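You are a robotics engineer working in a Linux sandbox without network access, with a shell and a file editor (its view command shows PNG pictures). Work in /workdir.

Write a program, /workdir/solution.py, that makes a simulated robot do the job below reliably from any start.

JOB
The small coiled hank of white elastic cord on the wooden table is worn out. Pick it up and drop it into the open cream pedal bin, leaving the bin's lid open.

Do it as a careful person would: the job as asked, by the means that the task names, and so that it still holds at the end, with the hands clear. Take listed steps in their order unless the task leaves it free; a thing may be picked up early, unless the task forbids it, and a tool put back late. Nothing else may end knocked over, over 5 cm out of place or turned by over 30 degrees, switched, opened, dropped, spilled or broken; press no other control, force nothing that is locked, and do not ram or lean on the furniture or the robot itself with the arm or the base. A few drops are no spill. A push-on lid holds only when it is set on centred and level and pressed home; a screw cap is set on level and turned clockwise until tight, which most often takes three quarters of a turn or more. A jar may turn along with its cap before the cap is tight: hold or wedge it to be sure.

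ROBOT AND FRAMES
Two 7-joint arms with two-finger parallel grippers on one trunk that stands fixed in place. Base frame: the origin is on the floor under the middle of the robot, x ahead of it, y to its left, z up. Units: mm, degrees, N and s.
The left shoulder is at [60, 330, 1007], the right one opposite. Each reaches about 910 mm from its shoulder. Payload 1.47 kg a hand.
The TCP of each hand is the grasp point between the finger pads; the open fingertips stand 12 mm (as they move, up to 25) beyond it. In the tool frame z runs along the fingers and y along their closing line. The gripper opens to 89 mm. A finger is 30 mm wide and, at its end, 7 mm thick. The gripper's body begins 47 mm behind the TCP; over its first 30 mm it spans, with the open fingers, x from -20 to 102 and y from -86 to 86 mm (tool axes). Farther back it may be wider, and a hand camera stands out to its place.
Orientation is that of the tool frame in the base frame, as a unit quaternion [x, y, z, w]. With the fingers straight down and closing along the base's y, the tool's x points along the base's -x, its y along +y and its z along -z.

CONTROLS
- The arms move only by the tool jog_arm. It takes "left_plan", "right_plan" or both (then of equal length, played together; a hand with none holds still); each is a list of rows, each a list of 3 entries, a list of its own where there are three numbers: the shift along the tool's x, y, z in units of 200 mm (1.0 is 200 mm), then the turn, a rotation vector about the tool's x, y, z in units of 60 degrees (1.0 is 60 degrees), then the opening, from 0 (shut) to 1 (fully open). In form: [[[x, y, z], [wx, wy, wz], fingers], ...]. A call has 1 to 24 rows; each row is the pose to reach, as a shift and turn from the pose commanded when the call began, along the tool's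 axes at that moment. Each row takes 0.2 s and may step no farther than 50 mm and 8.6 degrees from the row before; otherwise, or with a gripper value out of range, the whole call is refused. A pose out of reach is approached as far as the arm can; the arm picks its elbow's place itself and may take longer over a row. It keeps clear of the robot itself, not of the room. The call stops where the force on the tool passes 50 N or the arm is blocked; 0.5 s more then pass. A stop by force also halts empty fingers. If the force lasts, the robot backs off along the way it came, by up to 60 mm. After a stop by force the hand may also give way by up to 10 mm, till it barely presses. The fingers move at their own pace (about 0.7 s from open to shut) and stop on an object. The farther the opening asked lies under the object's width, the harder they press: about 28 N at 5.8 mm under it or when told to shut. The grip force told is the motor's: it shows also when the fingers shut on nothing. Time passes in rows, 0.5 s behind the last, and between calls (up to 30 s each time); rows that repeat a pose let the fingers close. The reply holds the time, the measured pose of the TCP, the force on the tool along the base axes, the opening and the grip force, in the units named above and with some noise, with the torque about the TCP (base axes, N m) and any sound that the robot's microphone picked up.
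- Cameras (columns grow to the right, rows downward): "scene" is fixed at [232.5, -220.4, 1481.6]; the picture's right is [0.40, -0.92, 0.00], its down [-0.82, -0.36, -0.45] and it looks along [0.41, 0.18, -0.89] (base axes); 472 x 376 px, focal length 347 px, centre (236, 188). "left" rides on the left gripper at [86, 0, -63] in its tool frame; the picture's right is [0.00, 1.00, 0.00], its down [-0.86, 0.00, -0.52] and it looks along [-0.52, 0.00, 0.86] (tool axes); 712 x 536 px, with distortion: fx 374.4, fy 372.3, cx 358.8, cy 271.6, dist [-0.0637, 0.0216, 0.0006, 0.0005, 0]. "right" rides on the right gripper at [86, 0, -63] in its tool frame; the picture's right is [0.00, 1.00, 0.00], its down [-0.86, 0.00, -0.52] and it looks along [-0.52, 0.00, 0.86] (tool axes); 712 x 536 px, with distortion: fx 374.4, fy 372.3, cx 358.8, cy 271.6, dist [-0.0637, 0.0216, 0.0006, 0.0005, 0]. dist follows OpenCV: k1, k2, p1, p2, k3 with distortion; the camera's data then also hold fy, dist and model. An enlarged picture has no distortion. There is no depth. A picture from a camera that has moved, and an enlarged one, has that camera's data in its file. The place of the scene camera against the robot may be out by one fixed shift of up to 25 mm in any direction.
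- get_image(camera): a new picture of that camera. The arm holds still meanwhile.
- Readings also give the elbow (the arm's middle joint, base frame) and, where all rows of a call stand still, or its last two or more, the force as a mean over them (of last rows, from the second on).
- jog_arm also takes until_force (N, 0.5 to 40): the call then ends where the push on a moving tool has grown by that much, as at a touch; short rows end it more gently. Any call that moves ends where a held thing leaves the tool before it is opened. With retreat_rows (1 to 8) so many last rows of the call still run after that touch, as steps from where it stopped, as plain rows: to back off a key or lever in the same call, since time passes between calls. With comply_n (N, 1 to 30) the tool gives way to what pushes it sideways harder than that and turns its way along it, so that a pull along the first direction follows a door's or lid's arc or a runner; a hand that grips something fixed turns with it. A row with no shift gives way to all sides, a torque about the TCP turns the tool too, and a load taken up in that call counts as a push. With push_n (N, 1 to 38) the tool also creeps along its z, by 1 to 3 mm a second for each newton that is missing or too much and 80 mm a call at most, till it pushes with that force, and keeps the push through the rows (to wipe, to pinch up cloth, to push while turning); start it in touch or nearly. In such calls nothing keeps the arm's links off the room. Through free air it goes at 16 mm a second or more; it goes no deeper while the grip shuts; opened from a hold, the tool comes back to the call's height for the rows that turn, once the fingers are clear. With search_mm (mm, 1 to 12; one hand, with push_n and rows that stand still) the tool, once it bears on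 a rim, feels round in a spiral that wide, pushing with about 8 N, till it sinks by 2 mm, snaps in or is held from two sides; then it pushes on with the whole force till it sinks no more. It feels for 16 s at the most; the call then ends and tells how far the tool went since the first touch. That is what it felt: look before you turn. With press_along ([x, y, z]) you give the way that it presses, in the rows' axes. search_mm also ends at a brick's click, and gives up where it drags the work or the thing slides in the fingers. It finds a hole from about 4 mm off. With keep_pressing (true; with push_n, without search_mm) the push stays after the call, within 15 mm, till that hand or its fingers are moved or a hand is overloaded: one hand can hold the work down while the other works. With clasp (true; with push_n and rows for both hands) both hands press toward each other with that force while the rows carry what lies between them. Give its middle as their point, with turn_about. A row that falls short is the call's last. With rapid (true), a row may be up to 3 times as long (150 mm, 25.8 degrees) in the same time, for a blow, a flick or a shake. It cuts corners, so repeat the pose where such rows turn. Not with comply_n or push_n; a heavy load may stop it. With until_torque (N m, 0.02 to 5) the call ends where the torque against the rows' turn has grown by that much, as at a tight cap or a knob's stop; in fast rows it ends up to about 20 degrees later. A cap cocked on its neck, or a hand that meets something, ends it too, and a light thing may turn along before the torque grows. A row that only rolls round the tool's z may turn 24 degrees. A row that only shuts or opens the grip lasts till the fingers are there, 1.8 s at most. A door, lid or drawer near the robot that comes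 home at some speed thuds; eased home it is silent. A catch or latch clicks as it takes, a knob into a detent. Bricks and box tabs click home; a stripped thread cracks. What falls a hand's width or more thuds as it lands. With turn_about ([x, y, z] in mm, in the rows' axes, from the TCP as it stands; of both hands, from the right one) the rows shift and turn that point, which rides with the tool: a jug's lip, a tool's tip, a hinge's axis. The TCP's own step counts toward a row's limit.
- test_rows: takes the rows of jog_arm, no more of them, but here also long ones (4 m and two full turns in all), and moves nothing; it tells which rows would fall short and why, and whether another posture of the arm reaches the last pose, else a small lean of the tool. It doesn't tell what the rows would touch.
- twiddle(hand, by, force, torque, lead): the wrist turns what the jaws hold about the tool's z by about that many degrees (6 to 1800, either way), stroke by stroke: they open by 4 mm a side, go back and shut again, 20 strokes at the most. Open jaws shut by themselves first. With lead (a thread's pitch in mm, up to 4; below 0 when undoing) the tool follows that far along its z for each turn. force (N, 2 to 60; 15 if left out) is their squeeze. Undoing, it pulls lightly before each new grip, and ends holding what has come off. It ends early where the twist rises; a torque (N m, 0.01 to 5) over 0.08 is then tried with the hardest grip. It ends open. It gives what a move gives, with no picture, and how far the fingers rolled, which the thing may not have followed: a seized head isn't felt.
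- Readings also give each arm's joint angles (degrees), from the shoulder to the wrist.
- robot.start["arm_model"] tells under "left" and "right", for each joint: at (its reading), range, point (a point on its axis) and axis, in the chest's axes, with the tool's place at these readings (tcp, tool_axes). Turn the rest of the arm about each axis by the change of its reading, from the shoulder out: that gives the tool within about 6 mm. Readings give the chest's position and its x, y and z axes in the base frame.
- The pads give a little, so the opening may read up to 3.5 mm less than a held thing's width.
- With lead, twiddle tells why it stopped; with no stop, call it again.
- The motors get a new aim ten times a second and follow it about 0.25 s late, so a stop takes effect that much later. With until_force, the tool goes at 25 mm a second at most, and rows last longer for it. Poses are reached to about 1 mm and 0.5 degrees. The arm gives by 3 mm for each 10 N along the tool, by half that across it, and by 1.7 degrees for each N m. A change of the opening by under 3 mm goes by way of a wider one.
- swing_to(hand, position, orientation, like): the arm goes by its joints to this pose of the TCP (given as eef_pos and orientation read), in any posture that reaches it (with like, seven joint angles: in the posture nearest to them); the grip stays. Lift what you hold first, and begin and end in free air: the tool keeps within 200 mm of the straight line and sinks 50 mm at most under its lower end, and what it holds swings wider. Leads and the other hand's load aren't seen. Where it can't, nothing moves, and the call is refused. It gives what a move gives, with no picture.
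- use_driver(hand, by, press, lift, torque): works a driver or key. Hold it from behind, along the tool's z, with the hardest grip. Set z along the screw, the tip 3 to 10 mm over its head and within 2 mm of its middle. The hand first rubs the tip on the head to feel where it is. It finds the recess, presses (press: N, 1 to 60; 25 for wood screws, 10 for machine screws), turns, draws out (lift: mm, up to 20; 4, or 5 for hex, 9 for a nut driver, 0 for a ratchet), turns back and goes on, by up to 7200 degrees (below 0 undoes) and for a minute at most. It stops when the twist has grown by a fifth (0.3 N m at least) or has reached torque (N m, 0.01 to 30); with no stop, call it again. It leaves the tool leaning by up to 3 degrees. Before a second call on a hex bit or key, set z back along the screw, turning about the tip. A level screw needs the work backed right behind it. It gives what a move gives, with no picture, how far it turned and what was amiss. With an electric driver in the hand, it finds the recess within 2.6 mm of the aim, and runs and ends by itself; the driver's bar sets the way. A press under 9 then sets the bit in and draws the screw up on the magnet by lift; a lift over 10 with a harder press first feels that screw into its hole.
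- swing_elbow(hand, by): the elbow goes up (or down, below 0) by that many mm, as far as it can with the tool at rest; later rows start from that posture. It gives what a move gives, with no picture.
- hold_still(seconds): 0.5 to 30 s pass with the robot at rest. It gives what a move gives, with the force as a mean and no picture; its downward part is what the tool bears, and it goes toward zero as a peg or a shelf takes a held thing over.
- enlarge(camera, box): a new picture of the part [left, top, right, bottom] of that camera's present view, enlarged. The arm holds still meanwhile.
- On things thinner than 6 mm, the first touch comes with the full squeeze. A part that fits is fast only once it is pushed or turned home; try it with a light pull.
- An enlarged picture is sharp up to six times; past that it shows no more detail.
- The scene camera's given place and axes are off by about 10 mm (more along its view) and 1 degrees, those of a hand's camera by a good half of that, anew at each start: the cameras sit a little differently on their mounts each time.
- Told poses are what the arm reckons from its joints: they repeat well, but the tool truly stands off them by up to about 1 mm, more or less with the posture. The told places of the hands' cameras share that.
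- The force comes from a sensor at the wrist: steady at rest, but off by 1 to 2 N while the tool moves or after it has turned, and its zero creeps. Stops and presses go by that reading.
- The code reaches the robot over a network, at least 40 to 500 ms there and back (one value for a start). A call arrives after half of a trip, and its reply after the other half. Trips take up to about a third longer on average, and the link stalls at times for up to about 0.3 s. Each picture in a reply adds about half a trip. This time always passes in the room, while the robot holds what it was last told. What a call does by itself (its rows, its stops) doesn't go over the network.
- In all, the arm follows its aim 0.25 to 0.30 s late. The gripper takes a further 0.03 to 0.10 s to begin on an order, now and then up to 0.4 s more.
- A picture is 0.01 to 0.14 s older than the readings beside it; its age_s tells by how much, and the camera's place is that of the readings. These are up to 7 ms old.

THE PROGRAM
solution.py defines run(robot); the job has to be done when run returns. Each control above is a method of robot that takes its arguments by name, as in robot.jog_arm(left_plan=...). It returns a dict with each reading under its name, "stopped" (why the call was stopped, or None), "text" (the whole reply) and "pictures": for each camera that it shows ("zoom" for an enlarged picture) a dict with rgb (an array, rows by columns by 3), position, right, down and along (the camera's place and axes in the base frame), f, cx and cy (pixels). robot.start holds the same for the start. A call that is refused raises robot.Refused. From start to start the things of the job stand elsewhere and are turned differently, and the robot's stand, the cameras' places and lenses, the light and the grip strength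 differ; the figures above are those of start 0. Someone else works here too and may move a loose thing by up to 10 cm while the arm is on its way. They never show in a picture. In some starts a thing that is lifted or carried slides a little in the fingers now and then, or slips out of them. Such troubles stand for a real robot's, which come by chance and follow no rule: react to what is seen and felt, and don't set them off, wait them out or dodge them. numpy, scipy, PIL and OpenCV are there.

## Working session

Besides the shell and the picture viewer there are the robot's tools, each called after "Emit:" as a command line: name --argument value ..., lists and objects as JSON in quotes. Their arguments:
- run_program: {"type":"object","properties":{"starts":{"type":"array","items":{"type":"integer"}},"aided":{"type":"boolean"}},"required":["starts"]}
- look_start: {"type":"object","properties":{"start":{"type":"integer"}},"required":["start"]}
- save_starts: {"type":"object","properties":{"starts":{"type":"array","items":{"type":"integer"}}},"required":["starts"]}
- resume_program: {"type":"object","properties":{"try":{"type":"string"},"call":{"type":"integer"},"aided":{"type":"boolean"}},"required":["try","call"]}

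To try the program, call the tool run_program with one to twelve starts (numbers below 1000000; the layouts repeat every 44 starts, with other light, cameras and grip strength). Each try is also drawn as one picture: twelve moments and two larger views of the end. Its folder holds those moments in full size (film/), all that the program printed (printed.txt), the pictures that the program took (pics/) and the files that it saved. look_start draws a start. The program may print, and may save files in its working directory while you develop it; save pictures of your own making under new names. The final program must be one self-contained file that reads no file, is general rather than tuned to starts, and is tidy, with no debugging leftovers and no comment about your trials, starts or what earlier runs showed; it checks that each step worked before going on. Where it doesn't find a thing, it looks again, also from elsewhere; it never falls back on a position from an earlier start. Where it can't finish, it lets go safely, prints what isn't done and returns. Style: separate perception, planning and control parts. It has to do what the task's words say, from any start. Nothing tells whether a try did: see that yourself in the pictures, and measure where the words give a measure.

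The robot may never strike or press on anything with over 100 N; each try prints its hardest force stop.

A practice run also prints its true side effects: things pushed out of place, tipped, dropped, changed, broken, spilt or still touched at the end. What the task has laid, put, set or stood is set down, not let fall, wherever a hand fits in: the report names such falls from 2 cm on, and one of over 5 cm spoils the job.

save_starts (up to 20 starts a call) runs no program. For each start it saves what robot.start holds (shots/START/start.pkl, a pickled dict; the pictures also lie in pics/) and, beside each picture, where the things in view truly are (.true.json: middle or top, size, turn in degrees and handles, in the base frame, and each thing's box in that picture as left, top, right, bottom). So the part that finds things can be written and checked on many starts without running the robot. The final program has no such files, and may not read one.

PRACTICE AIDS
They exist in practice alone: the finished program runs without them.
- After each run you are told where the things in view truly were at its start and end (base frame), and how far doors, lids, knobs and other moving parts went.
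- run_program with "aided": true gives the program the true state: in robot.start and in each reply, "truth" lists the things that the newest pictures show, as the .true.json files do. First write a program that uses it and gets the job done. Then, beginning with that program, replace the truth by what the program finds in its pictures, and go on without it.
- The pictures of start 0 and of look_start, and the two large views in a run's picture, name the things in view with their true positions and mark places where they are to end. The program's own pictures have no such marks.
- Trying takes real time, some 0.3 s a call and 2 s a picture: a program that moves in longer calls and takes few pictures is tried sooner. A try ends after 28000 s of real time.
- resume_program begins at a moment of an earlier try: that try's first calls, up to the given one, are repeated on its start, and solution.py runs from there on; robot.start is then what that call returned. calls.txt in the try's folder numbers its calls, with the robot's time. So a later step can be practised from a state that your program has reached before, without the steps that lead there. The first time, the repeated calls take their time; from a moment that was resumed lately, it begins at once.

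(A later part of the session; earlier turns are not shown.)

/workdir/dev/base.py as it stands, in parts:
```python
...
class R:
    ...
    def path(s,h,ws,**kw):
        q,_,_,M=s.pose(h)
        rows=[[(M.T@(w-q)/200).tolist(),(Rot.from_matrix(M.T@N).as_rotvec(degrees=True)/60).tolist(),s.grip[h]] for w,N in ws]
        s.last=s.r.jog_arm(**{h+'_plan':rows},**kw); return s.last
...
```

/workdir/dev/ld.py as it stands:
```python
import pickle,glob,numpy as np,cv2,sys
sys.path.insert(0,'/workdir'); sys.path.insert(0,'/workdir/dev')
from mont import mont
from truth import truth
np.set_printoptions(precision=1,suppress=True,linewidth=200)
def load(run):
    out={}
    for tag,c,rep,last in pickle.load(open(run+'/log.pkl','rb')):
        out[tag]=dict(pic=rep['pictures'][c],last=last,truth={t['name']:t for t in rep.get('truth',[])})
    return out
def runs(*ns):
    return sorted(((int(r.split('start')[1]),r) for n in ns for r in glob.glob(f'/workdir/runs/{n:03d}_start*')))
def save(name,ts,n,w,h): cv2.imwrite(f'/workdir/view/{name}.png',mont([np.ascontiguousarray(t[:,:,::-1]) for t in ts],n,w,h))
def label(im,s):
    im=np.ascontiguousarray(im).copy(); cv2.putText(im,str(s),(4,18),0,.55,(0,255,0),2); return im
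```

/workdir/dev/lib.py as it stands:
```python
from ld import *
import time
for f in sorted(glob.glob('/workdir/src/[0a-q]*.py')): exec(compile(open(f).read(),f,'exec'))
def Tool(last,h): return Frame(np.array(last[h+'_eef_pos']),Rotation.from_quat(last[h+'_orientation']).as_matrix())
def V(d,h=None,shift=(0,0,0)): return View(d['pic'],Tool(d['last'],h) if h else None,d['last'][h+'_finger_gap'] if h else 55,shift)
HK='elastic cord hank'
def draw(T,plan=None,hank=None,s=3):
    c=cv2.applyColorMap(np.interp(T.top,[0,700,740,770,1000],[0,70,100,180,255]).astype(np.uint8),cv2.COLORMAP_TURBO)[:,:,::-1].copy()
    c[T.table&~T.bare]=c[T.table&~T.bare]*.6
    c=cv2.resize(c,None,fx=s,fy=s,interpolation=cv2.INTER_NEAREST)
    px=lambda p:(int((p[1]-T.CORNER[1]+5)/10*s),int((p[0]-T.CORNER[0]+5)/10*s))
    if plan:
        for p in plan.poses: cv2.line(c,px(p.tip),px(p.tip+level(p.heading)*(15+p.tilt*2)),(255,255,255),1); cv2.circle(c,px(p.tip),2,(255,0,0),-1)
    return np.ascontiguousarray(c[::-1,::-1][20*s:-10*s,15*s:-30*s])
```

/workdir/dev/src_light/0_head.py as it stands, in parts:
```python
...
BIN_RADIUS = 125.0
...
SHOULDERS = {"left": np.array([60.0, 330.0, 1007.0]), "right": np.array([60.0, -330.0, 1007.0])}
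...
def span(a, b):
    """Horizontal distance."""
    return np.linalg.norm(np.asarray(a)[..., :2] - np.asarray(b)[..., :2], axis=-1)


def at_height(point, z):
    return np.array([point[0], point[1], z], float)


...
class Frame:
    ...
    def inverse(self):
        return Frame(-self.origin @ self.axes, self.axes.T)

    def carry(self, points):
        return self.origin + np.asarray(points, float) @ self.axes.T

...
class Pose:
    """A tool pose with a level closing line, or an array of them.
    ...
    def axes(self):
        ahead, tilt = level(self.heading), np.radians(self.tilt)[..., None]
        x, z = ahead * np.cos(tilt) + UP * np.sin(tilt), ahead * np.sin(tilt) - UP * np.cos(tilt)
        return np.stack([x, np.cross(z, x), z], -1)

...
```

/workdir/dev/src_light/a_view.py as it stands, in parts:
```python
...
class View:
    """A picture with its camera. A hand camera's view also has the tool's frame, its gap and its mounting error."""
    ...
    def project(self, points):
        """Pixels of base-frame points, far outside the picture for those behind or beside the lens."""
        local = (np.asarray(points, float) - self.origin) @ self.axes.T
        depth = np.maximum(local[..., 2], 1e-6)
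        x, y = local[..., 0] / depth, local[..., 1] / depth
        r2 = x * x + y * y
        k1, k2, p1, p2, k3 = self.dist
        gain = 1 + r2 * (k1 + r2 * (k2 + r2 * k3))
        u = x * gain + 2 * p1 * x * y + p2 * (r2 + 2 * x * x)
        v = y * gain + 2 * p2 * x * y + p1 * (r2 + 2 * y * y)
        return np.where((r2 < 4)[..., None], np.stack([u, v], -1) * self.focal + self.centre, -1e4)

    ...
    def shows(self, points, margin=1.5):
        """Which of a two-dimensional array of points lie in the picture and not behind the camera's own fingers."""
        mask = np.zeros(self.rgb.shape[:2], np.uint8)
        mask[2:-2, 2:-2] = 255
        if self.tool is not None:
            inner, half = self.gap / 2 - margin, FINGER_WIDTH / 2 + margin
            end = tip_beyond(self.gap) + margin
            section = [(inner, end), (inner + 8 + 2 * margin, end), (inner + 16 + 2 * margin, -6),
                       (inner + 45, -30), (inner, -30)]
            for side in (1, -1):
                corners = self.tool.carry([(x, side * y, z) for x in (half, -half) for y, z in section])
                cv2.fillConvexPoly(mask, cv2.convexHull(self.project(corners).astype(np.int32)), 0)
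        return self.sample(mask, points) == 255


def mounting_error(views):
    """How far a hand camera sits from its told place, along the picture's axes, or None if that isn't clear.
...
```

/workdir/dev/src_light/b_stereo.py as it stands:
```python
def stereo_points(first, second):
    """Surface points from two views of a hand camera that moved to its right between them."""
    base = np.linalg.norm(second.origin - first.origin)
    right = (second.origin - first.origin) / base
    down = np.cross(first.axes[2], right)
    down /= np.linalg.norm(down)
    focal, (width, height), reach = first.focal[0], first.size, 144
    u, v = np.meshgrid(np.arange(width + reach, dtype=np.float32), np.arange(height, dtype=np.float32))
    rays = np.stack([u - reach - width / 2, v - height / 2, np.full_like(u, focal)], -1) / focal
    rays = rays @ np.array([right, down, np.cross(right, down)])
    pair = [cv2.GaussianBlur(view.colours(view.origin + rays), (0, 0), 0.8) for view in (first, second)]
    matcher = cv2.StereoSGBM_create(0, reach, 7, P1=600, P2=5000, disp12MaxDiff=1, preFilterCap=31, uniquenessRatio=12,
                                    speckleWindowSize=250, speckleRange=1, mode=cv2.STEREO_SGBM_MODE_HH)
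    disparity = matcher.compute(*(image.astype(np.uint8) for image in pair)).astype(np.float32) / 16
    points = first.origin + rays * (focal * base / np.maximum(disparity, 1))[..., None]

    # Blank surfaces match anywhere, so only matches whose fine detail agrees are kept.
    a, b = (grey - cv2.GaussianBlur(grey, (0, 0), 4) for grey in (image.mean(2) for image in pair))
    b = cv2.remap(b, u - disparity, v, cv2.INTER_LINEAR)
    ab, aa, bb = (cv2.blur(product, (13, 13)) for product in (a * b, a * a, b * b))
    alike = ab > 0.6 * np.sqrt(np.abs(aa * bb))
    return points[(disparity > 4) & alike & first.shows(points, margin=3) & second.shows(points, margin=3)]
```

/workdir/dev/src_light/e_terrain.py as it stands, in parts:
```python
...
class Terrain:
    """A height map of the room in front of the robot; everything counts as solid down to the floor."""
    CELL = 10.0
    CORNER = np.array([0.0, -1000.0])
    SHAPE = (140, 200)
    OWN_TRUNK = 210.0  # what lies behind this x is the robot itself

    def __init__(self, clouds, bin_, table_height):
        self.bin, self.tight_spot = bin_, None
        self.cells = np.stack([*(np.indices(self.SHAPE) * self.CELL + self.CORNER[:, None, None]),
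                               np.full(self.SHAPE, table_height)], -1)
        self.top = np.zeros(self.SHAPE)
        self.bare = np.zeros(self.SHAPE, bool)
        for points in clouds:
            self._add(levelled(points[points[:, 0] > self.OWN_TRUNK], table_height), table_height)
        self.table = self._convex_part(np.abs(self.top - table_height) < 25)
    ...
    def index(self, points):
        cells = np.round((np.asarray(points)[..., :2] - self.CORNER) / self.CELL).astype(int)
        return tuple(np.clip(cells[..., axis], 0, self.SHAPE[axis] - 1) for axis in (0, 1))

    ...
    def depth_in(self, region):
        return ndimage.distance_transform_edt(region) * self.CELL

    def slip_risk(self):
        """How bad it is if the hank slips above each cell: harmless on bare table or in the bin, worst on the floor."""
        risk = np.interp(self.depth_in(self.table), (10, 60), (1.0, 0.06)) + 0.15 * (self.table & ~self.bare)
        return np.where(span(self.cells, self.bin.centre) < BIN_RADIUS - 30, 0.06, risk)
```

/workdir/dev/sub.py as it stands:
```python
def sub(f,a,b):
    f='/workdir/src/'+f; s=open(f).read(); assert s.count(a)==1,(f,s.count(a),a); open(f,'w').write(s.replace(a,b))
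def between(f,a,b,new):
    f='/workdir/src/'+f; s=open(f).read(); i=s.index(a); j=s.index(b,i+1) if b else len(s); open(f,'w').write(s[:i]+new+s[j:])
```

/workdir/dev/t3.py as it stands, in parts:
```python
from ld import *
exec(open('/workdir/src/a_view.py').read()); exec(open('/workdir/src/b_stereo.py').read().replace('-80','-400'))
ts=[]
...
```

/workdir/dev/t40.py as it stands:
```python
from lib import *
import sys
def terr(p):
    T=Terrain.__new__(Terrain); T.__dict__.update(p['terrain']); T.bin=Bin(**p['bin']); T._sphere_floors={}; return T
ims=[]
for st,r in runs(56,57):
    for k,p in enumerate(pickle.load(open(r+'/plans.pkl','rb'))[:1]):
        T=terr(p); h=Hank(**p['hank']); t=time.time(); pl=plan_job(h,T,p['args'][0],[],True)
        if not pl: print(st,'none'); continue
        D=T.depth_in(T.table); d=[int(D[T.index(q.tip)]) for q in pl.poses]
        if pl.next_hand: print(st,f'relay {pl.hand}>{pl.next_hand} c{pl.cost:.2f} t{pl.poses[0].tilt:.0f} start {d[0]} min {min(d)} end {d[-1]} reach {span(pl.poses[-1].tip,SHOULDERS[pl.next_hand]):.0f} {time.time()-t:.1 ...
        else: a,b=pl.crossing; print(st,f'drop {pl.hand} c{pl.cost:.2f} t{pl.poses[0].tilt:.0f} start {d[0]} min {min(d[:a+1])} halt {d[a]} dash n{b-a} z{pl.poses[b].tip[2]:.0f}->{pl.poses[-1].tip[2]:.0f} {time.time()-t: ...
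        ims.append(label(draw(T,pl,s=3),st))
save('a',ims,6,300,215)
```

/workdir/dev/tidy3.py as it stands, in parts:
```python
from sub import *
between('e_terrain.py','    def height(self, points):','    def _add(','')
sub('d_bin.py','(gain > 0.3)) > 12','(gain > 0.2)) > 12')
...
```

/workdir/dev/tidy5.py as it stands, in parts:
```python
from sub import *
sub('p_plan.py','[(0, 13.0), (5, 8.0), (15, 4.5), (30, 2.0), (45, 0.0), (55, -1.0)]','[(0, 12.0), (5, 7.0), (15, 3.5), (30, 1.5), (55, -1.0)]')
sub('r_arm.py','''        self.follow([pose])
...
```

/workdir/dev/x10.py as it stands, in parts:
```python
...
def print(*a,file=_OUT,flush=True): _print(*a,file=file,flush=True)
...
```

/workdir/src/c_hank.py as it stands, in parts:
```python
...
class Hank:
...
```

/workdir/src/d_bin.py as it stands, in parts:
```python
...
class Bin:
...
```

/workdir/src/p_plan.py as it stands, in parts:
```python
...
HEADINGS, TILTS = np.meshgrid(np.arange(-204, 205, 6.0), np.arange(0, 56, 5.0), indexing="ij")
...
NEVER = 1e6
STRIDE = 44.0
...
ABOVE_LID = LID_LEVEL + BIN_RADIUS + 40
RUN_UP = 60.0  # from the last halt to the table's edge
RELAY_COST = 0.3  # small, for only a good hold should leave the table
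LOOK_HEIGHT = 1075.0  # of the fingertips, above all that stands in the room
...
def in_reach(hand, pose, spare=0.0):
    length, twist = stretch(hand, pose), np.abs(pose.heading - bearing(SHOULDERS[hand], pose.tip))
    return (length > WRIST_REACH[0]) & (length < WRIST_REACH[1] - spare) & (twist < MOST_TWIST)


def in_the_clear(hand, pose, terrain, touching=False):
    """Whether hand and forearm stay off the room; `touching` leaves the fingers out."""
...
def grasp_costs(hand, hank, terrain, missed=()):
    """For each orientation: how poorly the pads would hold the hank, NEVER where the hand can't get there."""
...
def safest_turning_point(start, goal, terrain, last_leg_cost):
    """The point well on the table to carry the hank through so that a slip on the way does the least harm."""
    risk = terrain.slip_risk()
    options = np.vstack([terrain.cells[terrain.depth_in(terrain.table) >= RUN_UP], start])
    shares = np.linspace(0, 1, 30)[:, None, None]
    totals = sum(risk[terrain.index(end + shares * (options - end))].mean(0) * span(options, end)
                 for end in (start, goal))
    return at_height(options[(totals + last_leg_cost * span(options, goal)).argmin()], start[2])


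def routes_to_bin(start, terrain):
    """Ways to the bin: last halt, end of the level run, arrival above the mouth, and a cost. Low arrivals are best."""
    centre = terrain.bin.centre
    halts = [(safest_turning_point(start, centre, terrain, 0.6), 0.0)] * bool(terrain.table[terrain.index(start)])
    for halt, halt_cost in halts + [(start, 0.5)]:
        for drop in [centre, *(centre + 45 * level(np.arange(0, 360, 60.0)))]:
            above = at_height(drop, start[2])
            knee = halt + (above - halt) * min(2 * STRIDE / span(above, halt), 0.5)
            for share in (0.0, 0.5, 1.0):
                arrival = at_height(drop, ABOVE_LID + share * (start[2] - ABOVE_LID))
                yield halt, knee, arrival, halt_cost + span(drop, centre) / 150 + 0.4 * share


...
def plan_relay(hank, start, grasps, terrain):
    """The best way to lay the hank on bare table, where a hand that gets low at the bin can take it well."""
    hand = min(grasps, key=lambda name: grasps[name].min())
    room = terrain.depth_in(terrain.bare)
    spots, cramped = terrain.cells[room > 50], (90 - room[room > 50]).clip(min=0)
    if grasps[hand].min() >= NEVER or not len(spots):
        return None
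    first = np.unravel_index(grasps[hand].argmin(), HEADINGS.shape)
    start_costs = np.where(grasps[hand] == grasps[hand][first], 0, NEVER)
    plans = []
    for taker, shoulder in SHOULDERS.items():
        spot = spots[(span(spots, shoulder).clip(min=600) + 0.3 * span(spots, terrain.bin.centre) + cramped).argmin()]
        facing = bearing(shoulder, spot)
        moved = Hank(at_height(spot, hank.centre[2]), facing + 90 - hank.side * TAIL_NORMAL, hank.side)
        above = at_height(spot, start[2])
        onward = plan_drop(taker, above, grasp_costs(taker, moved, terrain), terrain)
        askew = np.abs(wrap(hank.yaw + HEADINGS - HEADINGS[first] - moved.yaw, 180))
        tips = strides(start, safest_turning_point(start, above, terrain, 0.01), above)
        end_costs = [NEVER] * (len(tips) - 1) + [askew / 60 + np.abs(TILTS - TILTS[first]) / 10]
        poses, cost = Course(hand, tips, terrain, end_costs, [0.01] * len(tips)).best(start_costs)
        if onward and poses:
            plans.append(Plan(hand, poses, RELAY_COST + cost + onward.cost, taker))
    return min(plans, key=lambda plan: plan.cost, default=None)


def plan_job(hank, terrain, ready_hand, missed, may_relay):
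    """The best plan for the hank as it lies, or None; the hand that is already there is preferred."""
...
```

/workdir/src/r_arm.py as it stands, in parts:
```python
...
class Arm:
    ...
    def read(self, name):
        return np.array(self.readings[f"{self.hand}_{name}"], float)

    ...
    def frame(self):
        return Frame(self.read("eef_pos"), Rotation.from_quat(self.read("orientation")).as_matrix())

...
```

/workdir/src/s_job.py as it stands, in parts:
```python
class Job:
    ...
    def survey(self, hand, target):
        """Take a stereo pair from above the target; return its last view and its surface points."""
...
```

```bash
cd /workdir && python - <<'E'
import sys; sys.path.insert(0,'dev')
from sub import *
sub('p_plan.py',"RUN_UP = 60.0  # from the last halt to the table's edge\n","")
sub('e_terrain.py',"    OWN_TRUNK = 210.0  # what lies behind this x is the robot itself\n","    OWN_TRUNK = 210.0  # what lies behind this x is the robot itself\n    BRINK = 100.0  # a hank that slips nearer than this to the table's edge may bounce off it\n")
sub('e_terrain.py',"""        risk = np.interp(self.depth_in(self.table), (10, 60), (1.0, 0.06)) + 0.15 * (self.table & ~self.bare)
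        return np.where(span(self.cells, self.bin.centre) < BIN_RADIUS - 30, 0.06, risk)""","""        risk = np.interp(self.depth_in(self.table), (10, 50, self.BRINK), (1.0, 0.35, 0.06))
        risk += 0.15 * (self.table & ~self.bare)
        return np.where(span(self.cells, self.bin.centre) < BIN_RADIUS - 30, 0.06, risk)""")
sub('p_plan.py',"terrain.depth_in(terrain.table) >= RUN_UP]","terrain.depth_in(terrain.table) >= terrain.BRINK]")
sub('p_plan.py',"""    room = terrain.depth_in(terrain.bare)
    spots, cramped = terrain.cells[room > 50], (90 - room[room > 50]).clip(min=0)
""","""    room, margin = terrain.depth_in(terrain.bare), terrain.depth_in(terrain.table)
    spots, cramped = terrain.cells[room > 50], ((90 - room).clip(0) + 3 * (terrain.BRINK - margin).clip(0))[room > 50]
""")
E
cd dev; python t40.py
```

```text
0 drop left c0.46 t0 start 50 min 50 halt 50 dash n9 z639->423 0.6s
3 drop left c0.43 t0 start 260 min 106 halt 106 dash n9 z639->423 0.3s
15 drop right c0.42 t5 start 170 min 100 halt 100 dash n10 z639->380 2.7s
21 drop left c0.39 t0 start 202 min 100 halt 100 dash n7 z714->380 0.4s
26 relay left>right c0.39 t0 start 210 min 100 end 100 reach 594 2.6s
89 relay left>right c0.39 t35 start 280 min 100 end 100 reach 567 3.0s
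100 relay left>left c0.35 t15 start 42 min 42 end 106 reach 682 0.3s
101 relay right>right c0.53 t30 start 127 min 100 end 100 reach 721 2.3s
103 drop right c0.41 t0 start 170 min 100 halt 100 dash n10 z639->380 2.8s
105 relay left>right c0.88 t45 start 106 min 98 end 98 reach 788 1.4s
106 relay left>left c0.49 t20 start 64 min 64 end 98 reach 696 0.3s
107 relay left>left c0.66 t25 start 80 min 80 end 100 reach 684 0.4s
108 none
109 drop left c0.21 t0 start 200 min 100 halt 100 dash n8 z639->380 0.2s
110 relay left>right c0.48 t30 start 70 min 70 end 98 reach 738 1.2s
111 relay left>right c0.50 t0 start 210 min 110 end 110 reach 474 2.7s
112 drop left c1.55 t5 start 56 min 56 halt 106 dash n9 z790->462 2.7s
113 relay left>right c0.53 t35 start 191 min 92 end 92 reach 735 0.3s
114 relay left>right c0.42 t5 start 220 min 104 end 104 reach 601 2.8s
115 relay left>right c0.52 t35 start 141 min 98 end 98 reach 736 0.3s
116 none
117 relay left>right c0.61 t20 start 98 min 78 end 78 reach 726 0.3s
132 drop left c0.48 t0 start 56 min 56 halt 56 dash n9 z639->423 0.7s
133 relay left>right c0.39 t35 start 290 min 100 end 100 reach 533 3.2s
```

View /workdir/view/a.png

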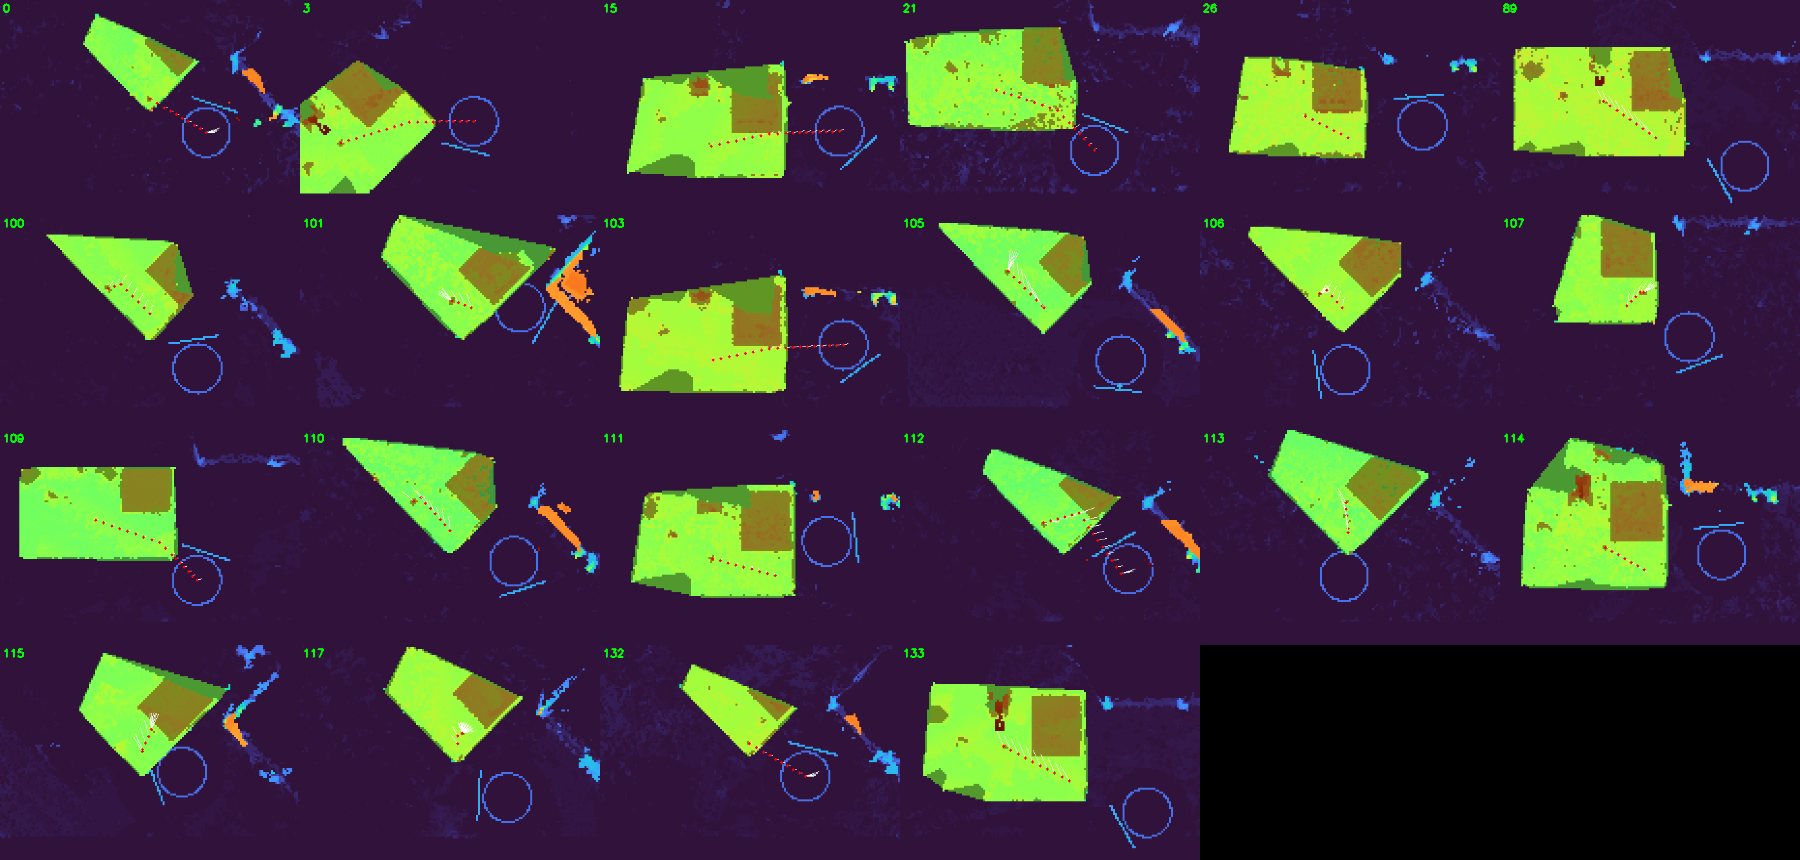

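```bash
cd /workdir/dev; cat > t41.py <<'E'
from lib import *
def terr(p):
    T=Terrain.__new__(Terrain); T.__dict__.update(p['terrain']); T.bin=Bin(**p['bin']); T._sphere_floors={}; return T
p=pickle.load(open('/workdir/runs/057_start116/plans.pkl','rb'))[0]
T=terr(p); h=Hank(**p['hank']); print(T.bin,h.centre,h.yaw)
for hand in SHOULDERS:
    g=grasp_costs(hand,h,T); print(hand,'grasp',g.min(),(g<NEVER).sum())
    for z in (800,700,640,550,450,380):
        P=Pose(at_height(T.bin.centre,z),HEADINGS,TILTS); r=in_reach(hand,P); c=in_the_clear(hand,P,T)
        print('  z',z,'reach',r.sum(),'clear',c.sum(),'both',(r&c).sum(), HEADINGS[r&c].min() if (r&c).any() else '', HEADINGS[r&c].max() if (r&c).any() else '')
c=cv2.applyColorMap(np.interp(T.top,[0,700,740,770,1000],[0,70,100,180,255]).astype(np.uint8),cv2.COLORMAP_TURBO)[:,:,::-1]
c=cv2.resize(c[10:110,40:160][::-1,::-1],None,fx=7,fy=7,interpolation=cv2.INTER_NEAREST)
save('a',[c],1,840,700)
ii=np.argwhere((T.top>600)&(T.cells[...,0]<520)); print([(T.cells[i,j,:2].tolist(),int(T.top[i,j])) for i,j in ii][:40])
E
python t41.py
```

```text
Bin(centre=array([378.,  68., 345.]), lid_side=150.0) [779.8 122.2 755.3] 326
left grasp 0.31278927690208486 82
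  z 800 reach 423 clear 742 both 410 -162.0 84.0
  z 700 reach 504 clear 742 both 491 -162.0 84.0
  z 640 reach 504 clear 727 both 473 -162.0 84.0
  z 550 reach 504 clear 615 both 395 -162.0 84.0
  z 450 reach 504 clear 316 both 135 -162.0 84.0
  z 380 reach 500 clear 177 both 58 -162.0 84.0
right grasp 5.078842780355281 22
  z 800 reach 504 clear 752 both 497 -72.0 174.0
  z 700 reach 504 clear 753 both 497 -72.0 174.0
  z 640 reach 504 clear 740 both 485 -72.0 174.0
  z 550 reach 502 clear 622 both 396 -72.0 174.0
  z 450 reach 488 clear 511 both 327 -72.0 174.0
  z 380 reach 466 clear 474 both 302 -72.0 174.0
[([260.0, 140.0], 671), ([270.0, 130.0], 651), ([270.0, 140.0], 674), ([270.0, 150.0], 670), ([280.0, 140.0], 650)]
```

View /workdir/view/a.png

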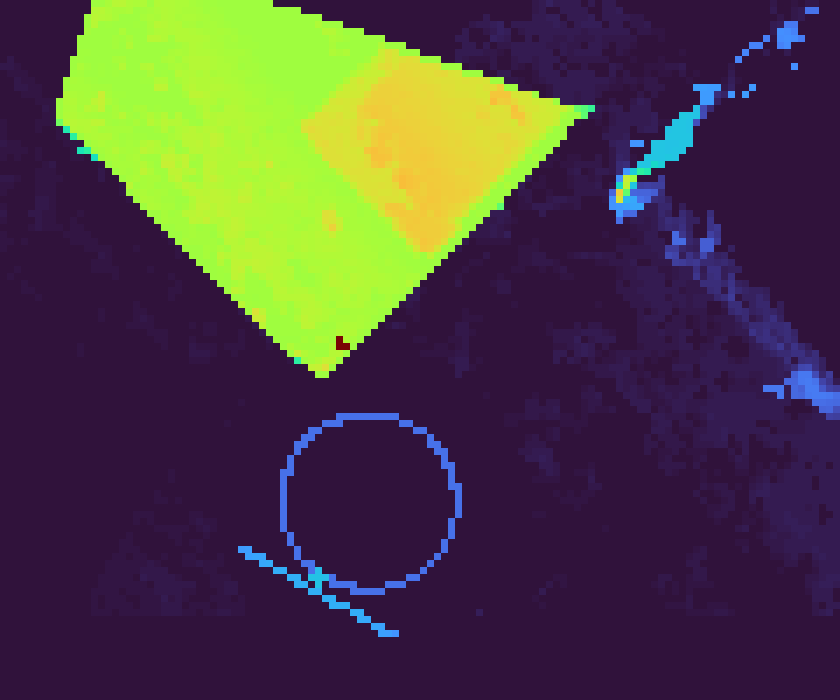

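```bash
cd /workdir/dev; cat > t42.py <<'E'
from lib import *
import re
def stereo_pairs(run):
    L={e[0]:e for e in pickle.load(open(run+'/log.pkl','rb')) if isinstance(e[0],int)}
    T=open(run+'/trace.txt').read().split('\n'); cur=None; out=[]
    for l in T:
        s=l.strip()
        if s.startswith('survey('): cur=[]
        m=re.match(r'#(\d+) get_image \{.camera.: .(left|right)',s)
        if m and cur is not None: cur.append((int(m[1]),m[2]))
        if s.startswith('survey ->'):
            vs=[View(L[n][3]['pictures'][h],Tool(L[n][4],h),L[n][4][h+'_finger_gap']) for n,h in cur[-2:]]
            sh=mounting_error(vs)
            for v in vs: v.shift=np.zeros(3) if sh is None else sh
            out.append((cur[-1][0],vs)); cur=None
    return out
if __name__=='__main__':
  ims=[]
  for n,vs in stereo_pairs('/workdir/runs/057_start116')[:4]:
    P=stereo_points(*vs); q=P[(P[:,2]>850)]
    print(n,len(P),len(q),q.mean(0) if len(q) else '')
    if len(q):
        for v in vs:
            im=v.rgb.copy(); px=v.project(q).astype(int); im[px[:,1].clip(0,535),px[:,0].clip(0,711)]=(255,0,0); ims.append(label(im,n))
  save('a',ims,2,712,536)
E
python t42.py
```

```text
13 189983 0 
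19 208705 0 
31 213404 45 [ 605.7  106.8 1047. ]
37 216959 0 
```

View /workdir/view/a.png

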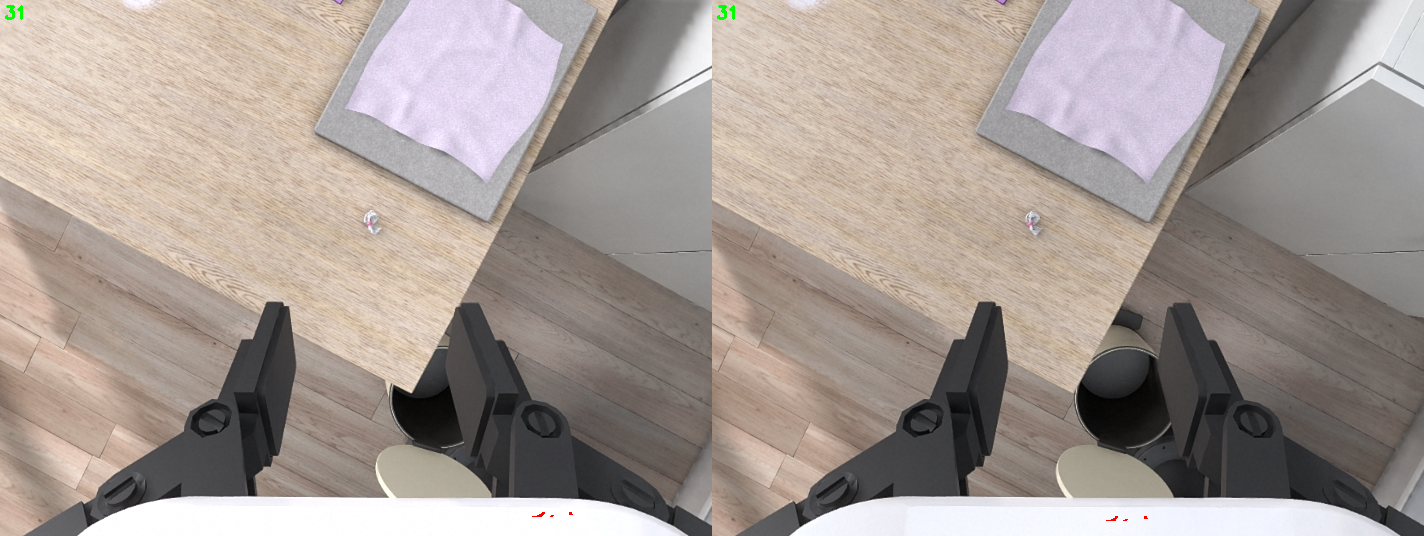

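```bash
cd /workdir/dev; cat > t43.py <<'E'
from t42 import *
from multiprocessing import Pool
def do(r):
    out=[]; seen=set()
    for n,vs in stereo_pairs(r)[:5]:
        v=vs[1]; g=np.min([u.rgb.mean(2) for u in vs],0)
        col=cv2.GaussianBlur(np.log(g+10),(0,0),1.5)
        d=np.minimum(col[6:]-col[:-6],1)[:,180:540].mean(1); row=400+int(d[400:].argmax())+3
        if d[400:].max()<.4: continue
        y=(row-v.centre[1])/v.focal[1]; y0=y
        for _ in range(5): y=y0/(1+v.dist[0]*y*y+v.dist[1]*y**4)
        ray=v.axes.T@[0,y,1]; Ti=v.tool.inverse
        out.append((Ti.carry(v.origin),Ti.axes@ray,row,v.shift))
    return out
with Pool(2) as p: R=sum(p.map(do,[r for _,r in runs(56,57)]),[])
O=np.array([r[0][[0,2]] for r in R]); D=np.array([r[1][[0,2]] for r in R]); N=np.c_[-D[:,1],D[:,0]]; N/=np.linalg.norm(N,axis=1)[:,None]
w=np.ones(len(R),bool)
for _ in range(4):
    x=np.linalg.lstsq(N[w],(N*O).sum(1)[w],rcond=None)[0]; e=N@x-(N*O).sum(1); w=np.abs(e)<3
print(len(R),x,np.sort(e).round(1)); print(sorted(r[2] for r in R))
E
python t43.py
```

```text
12 [ 20.7 -45. ] [-2.5 -0.5 -0.3 -0.3 -0.1 -0.  -0.   0.1  0.4  0.4  0.4  2.5]
[497, 497, 497, 497, 497, 521, 521, 532, 532, 532, 532, 532]
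```

```bash
cd /workdir && python - <<'E'
import sys; sys.path.insert(0,'dev')
from sub import *
sub('a_view.py',"""            for side in (1, -1):
                corners = self.tool.carry([(x, side * y, z) for x in (half, -half) for y, z in section])
                cv2.fillConvexPoly(mask, cv2.convexHull(self.project(corners).astype(np.int32)), 0)
""","""            fingers = [[(x, side * y, z) for x in (half, -half) for y, z in section] for side in (1, -1)]
            palm = [(x, y, -44) for x in (0, 22 + margin) for y in (-55, 55)]
            for part in (*fingers, palm):
                cv2.fillConvexPoly(mask, cv2.convexHull(self.project(self.tool.carry(part)).astype(np.int32)), 0)
""")
sub('a_view.py',"not behind the camera's own fingers","not behind the camera's own hand")
sub('p_plan.py',"min(2 * STRIDE / span(above, halt), 0.5)","min(3 * STRIDE / span(above, halt), 0.55)")
E
cd dev; cat > t44.py <<'E'
from t42 import *
from multiprocessing import Pool
def do(r):
    ims=[]; seen=set()
    for n,vs in stereo_pairs(r)[:5]:
        v=vs[1]; key=tuple(np.round(v.tool.inverse.carry(v.frame.origin)))
        if key in seen: continue
        seen.add(key)
        u,w=np.meshgrid(np.arange(712.),np.arange(536.))
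        x=(u-v.centre[0])/v.focal[0]; y=(w-v.centre[1])/v.focal[1]; x0,y0=x,y
        for _ in range(6): r2=x*x+y*y; g=1+v.dist[0]*r2+v.dist[1]*r2*r2; x,y=x0/g,y0/g
        P=v.origin+np.dstack([x,y,np.ones_like(x)])@v.axes*300
        m=v.shows(P,3); im=v.rgb.copy(); im[~m]=im[~m]*.6+np.array([100,0,0])
        pal=v.project(v.tool.carry([(x, y, -44) for x in (0, 25) for y in (-55, 55)]))
        ims.append((label(im[200:],r.split('start')[1]),m.mean(),pal.min()))
    return ims
with Pool(2) as p: R=sum(p.map(do,[r for _,r in runs(56,57)]),[])
print(sorted(round(r[1],2) for r in R), min(r[2] for r in R))
R.sort(key=lambda r:r[1])
save('a',[r[0] for r in R[:12]],4,450,212)
E
python t44.py
```

```text
[np.float64(0.49), np.float64(0.52), np.float64(0.52), np.float64(0.7), np.float64(0.71), np.float64(0.71), np.float64(0.71), np.float64(0.71), np.float64(0.71), np.float64(0.71), np.float64(0.71), np.float64(0.72), np.float64(0.72), np.float64(0.72), np.float64(0.72), np.float64(0.72), np.float64(0.72), np.float64(0.73), np.float64(0.73), np.float64(0.73), np.float64(0.73), np.float64(0.73), np.float64(0.73), np.float64(0.73), np.float64(0.73), np.float64(0.74), np.float64(0.74), np.float64(0.74), np.float64(0.74), np.float64(0.74), np.float64(0.74), np.float64(0.74), np.float64(0.74), np.float64(0.74), np.float64(0.74), np.float64(0.74), np.float64(0.75), np.float64(0.75), np.float64(0.75), np.float64(0.75), np.float64(0.75), np.float64(0.75), np.float64(0.75), np.float64(0.75), np.float64(0.75), np.float64(0.75), np.float64(0.75), np.float64(0.75), np.float64(0.76), np.float64(0.76), np.float64(0.76), np.float64(0.76), np.float64(0.76), np.float64(0.76), np.float64(0.76), np.float64(0.76), np.float64(0.76), np.float64(0.76), np.float64(0.76), np.float64(0.76), np.float64(0.76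), np.float64(0.77), np.float64(0.77), np.float64(0.77), np.float64(0.77), np.float64(0.77), np.float64(0.77), np.float64(0.77), np.float64(0.77), np.float64(0.78), np.float64(0.78), np.float64(0.79)] -10000.0
```

View /workdir/view/a.png

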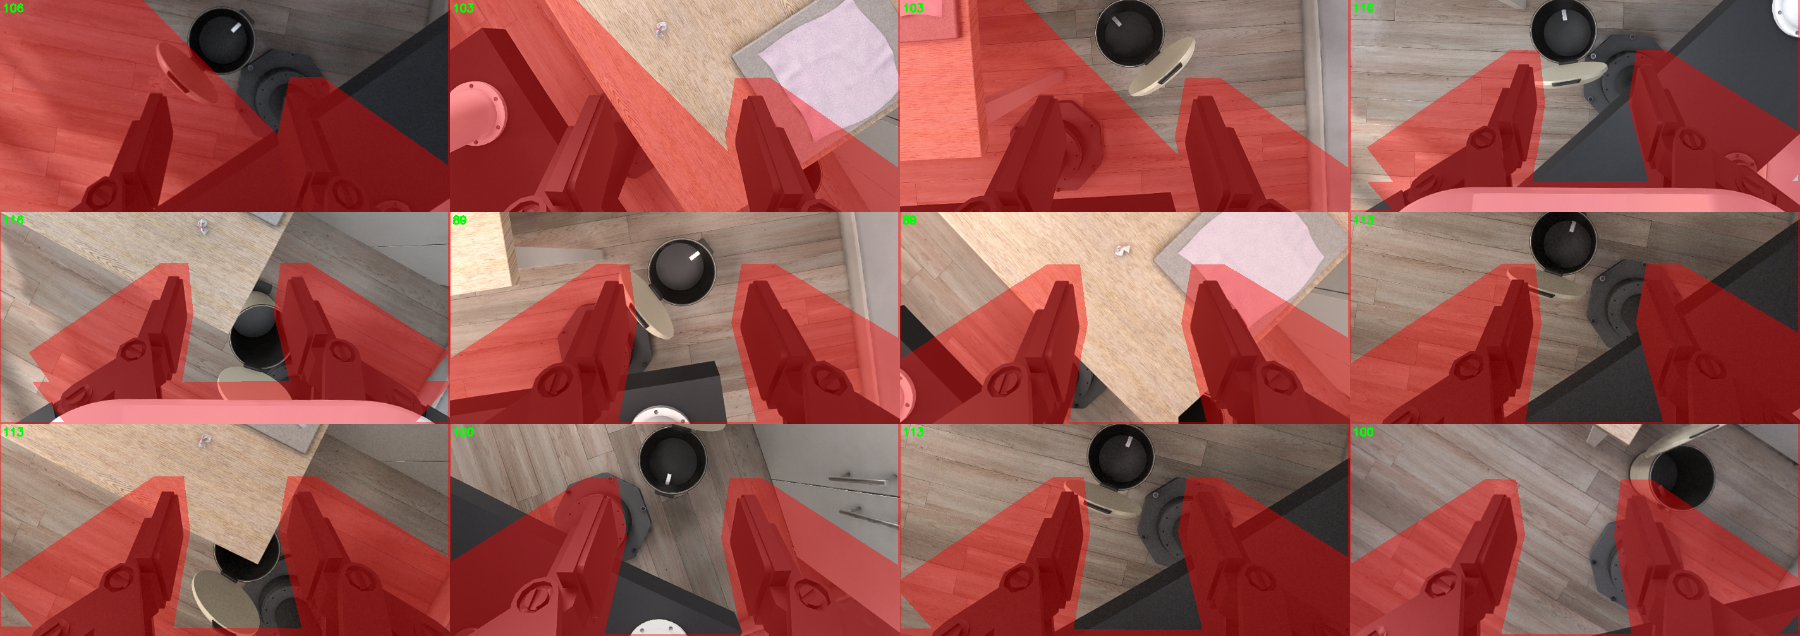

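```bash
cd /workdir && python - <<'E'
import sys; sys.path.insert(0,'dev')
from sub import *
sub('a_view.py',"""        depth = np.maximum(local[..., 2], 1e-6)
        x, y = local[..., 0] / depth, local[..., 1] / depth
        r2 = x * x + y * y
""","""        depth = np.maximum(local[..., 2], 0.2 * np.hypot(local[..., 0], local[..., 1]) + 1e-6)
        x, y = local[..., 0] / depth, local[..., 1] / depth
        r2 = np.minimum(x * x + y * y, 2)  # the lens model holds only within the picture
""")
sub('a_view.py',"return np.where((r2 < 4)[..., None], np.stack([u, v], -1) * self.focal + self.centre, -1e4)","return np.stack([u, v], -1) * self.focal + self.centre")
sub('a_view.py',"for y in (-55, 55)]","for y in (-75, 75)]")
E
cd dev; python t44.py | cut -c1-100; python - <<'E'
import glob,json
import numpy as np
M=[]
for f in glob.glob('/workdir/shots/*/pics/*_left.json')+glob.glob('/workdir/shots/*/pics/*_right.json'):
    d=json.load(open(f)); M.append([d['f'],*d['dist'][:2],(max(d['cx'],712-d['cx'])/d['f'])**2+(max(d['cy'],536-d['cy'])/d['f'])**2])
print(np.min(M,0),np.max(M,0))
E
```

```text
[np.float64(0.69), np.float64(0.69), np.float64(0.71), np.float64(0.71), np.float64(0.71), np.float6
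[ 3.74400000e+02 -6.37000000e-02  2.16000000e-02  1.44464762e+00] [ 3.74400000e+02 -6.37000000e-02  2.16000000e-02  1.44464762e+00]
```

View /workdir/view/a.png

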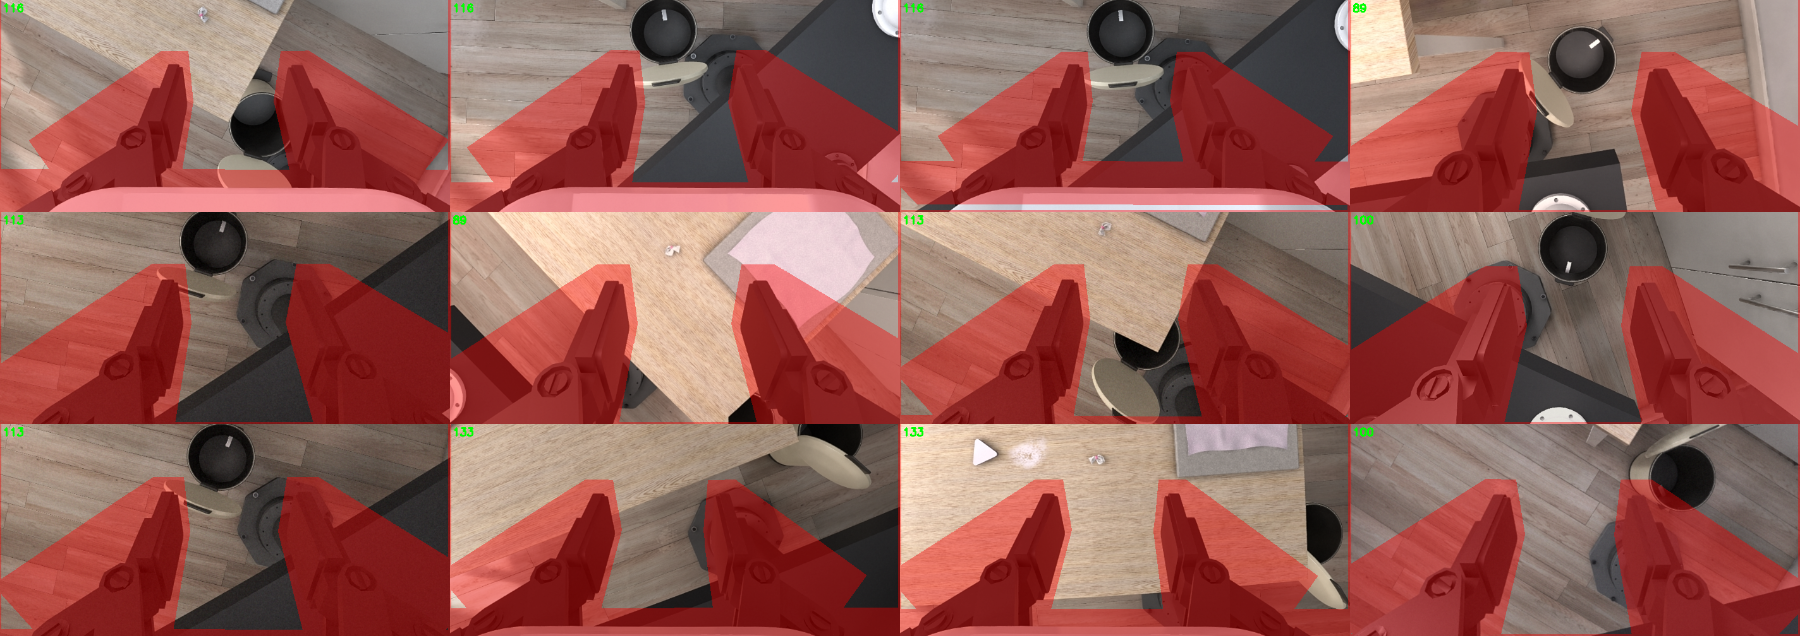

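```bash
cd /workdir && python - <<'E'
import sys; sys.path.insert(0,'dev')
from sub import *
sub('a_view.py',"palm = [(x, y, -44) for x in (0, 22 + margin) for y in (-75, 75)]","palm = [(x, y, z) for x in (-20, 22 + margin) for y in (-75, 75) for z in (-44, -60)]")
E
cd dev; cat > t45.py <<'E'
from t42 import *
from multiprocessing import Pool
cv2.setNumThreads(1)
def do(r):
    p=pickle.load(open(r+'/plans.pkl','rb'))[0]; B=Bin(**p['bin']); th=p['terrain']['cells'][0,0,2]
    pairs=stereo_pairs(r)[:7]; clouds=[stereo_points(*vs) for n,vs in pairs]
    T=Terrain(clouds,B,th); h=Hank(**p['hank'])
    # blobs that stand high in one cloud only
    tops=[Terrain([c],B,th).top for c in clouds]; out=[]
    lab,n=ndimage.label(ndimage.binary_dilation(T.top>th+30,iterations=2))
    for k in range(1,n+1):
        m=(lab==k); hi=m&(T.top>th+30)
        out.append((T.cells[hi].mean(0)[:2].astype(int).tolist(),int(hi.sum()),int(T.top[hi].max()),sum(bool((t[m]>th+30).any()) for t in tops),sum(bool((t[hi]>0).mean()>.5) for t in tops)))
    pl=plan_job(h,T,p['args'][0],[],True)
    return r.split('start')[1],[o for o in out if o[0][0]<1000 and o[3]<2],pl and (pl.hand,pl.next_hand,round(pl.cost,2))
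with Pool(2) as p:
    for x in p.imap(do,[r for _,r in runs(56,57)]): print(*x)
E
time python t45.py
```

```text
0 [([587, -557], 4, 782, 1, 2), ([585, -385], 2, 959, 1, 1), ([900, -35], 2, 777, 1, 4)] ('left', None, np.float64(0.46))
3 [] ('left', None, np.float64(0.43))
15 [([240, 550], 1, 778, 1, 1), ([266, 412], 5, 928, 1, 1), ([301, 483], 6, 850, 1, 4), ([556, 433], 3, 783, 1, 4)] ('right', None, np.float64(0.42))
21 [([755, 60], 6, 786, 1, 3)] ('left', None, np.float64(0.16))
26 [([670, 160], 1, 780, 1, 5), ([816, 403], 3, 783, 1, 3)] ('left', 'right', np.float64(0.39))
89 [([778, 330], 23, 944, 1, 6)] ('left', 'right', np.float64(0.37))
100 [([435, -295], 2, 1034, 1, 7)] ('left', None, np.float64(0.38))
101 [([975, -440], 2, 788, 1, 1)] ('right', 'right', np.float64(0.63))
103 [([350, 125], 2, 976, 1, 5)] ('left', 'right', np.float64(0.54))
105 [([510, -383], 3, 1024, 1, 1)] ('left', 'right', np.float64(0.87))
106 [] ('left', 'left', np.float64(0.49))
107 [([670, -190], 1, 1028, 1, 1)] ('left', 'left', np.float64(0.69))
108 [([520, -280], 1, 1001, 1, 1), ([834, -340], 15, 802, 1, 3), ([860, 10], 1, 781, 1, 3), ([933, -73], 3, 787, 1, 4)] None
109 [] ('left', None, np.float64(0.21))
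110 [([553, -351], 21, 1026, 1, 1), ([947, 460], 4, 782, 1, 2)] ('left', 'right', np.float64(0.58))
111 [([660, -395], 2, 1028, 1, 1), ([815, 266], 77, 946, 1, 2), ([735, -270], 8, 966, 1, 1)] ('left', 'right', np.float64(0.54))
112 [([410, -550], 1, 904, 1, 1), ([513, -443], 3, 1031, 1, 1), ([530, -120], 1, 944, 1, 1)] ('left', None, np.float64(1.38))
113 [([550, -155], 2, 795, 1, 1), ([820, -360], 1, 775, 1, 7)] ('left', 'right', np.float64(0.45))
114 [([907, 419], 85, 882, 1, 1), ([907, -175], 66, 800, 1, 1)] ('left', 'right', np.float64(0.43))
115 [] ('left', 'right', np.float64(0.54))
116 [] ('left', None, np.float64(0.43))
117 [([458, -340], 5, 1026, 1, 1), ([940, -190], 1, 779, 1, 5)] ('left', 'right', np.float64(0.61))
132 [([800, -466], 42, 803, 1, 3), ([810, -110], 1, 781, 1, 3), ([875, -150], 2, 780, 1, 4)] ('left', None, np.float64(0.48))
133 [([490, -870], 1, 828, 1, 2), ([859, 326], 88, 946, 1, 2)] ('left', 'right', np.float64(0.34))
real	1m2.924s
user	1m49.715s
sys	0m13.340s
```

```bash
cd /workdir/dev; cat > t46.py <<'E'
from t42 import *
from multiprocessing import Pool
cv2.setNumThreads(1)
src=open('/workdir/src/b_stereo.py').read()
src=src[:src.index('    return points[')]+"    return points,disparity,(disparity > 4) & alike & first.shows(points, margin=3) & second.shows(points, margin=3)\n"
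exec(src.replace('def stereo_points','def raw'))
def do(r):
    p=pickle.load(open(r+'/plans.pkl','rb'))[0]; B=Bin(**p['bin']); th=p['terrain']['cells'][0,0,2]
    pairs=stereo_pairs(r)[:7]; raws=[raw(*vs) for n,vs in pairs]; Ts=[]
    for N in (0,100,200,400):
        cl=[]
        for P,d,m in raws:
            k=(d*16*m).astype(np.int16)
            if N: cv2.filterSpeckles(k,0,N,32)
            cl.append(P[k>0])
        Ts.append(Terrain(cl,B,th))
    T=Ts[0]; out=[]
    lab,n=ndimage.label(ndimage.binary_dilation(T.top>th+60,iterations=2))
    for k in range(1,n+1):
        m=(lab==k); hi=m&(T.top>th+60)
        if T.cells[hi].mean(0)[0]<1000: out.append(f"{T.cells[hi].mean(0)[:2].astype(int)}"+' '.join(f"{int((t.top[m]>th+60).sum())}/{int(t.top[hi].max())}" for t in Ts))
    return r.split('start')[1],'\n    '.join(out)
with Pool(2) as p:
    for x in p.imap(do,[r for _,r in runs(56,57)]):
        if x[1]: print(*x)
E
time python t46.py
```

```text
0 [ 585 -385]2/959 0/0 0/0 0/0
3 [552 742]46/947 45/947 45/947 45/947
15 [266 412]5/928 5/928 5/928 0/0
    [301 483]6/850 6/850 6/850 0/761
    [840 310]3/811 3/811 3/811 3/811
89 [778 330]23/944 22/944 22/944 22/944
    [850 330]1/891 0/771 0/771 0/771
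100 [ 435 -295]2/1034 0/345 0/345 0/345
101 [ 844 -585]82/813 82/813 82/813 82/813
103 [350 125]2/976 2/975 0/752 0/752
105 [ 510 -383]3/1024 0/0 0/0 0/0
107 [ 670 -190]1/1028 0/0 0/0 0/0
108 [ 520 -280]1/1001 0/0 0/0 0/0
    [711 260]9/966 6/965 6/965 6/965
110 [ 553 -351]21/1026 12/1025 5/863 0/345
    [ 780 -532]14/824 13/825 13/825 7/825
111 [ 660 -395]2/1028 2/1028 0/0 0/0
    [796 275]53/946 53/946 53/946 53/946
    [ 735 -270]8/966 7/966 7/966 0/345
112 [ 410 -550]1/904 0/11 0/11 0/11
    [ 513 -443]3/1031 0/0 0/0 0/0
    [ 530 -120]1/944 0/0 0/0 0/0
    [ 675 -610]2/807 2/807 2/807 2/807
114 [914 425]46/882 47/882 47/882 47/882
117 [ 458 -340]5/1026 4/978 0/345 0/345
133 [ 490 -870]1/828 0/14 0/14 0/14
    [832 330]59/946 58/946 58/946 58/946
real	0m53.061s
user	1m29.602s
sys	0m14.283s
```

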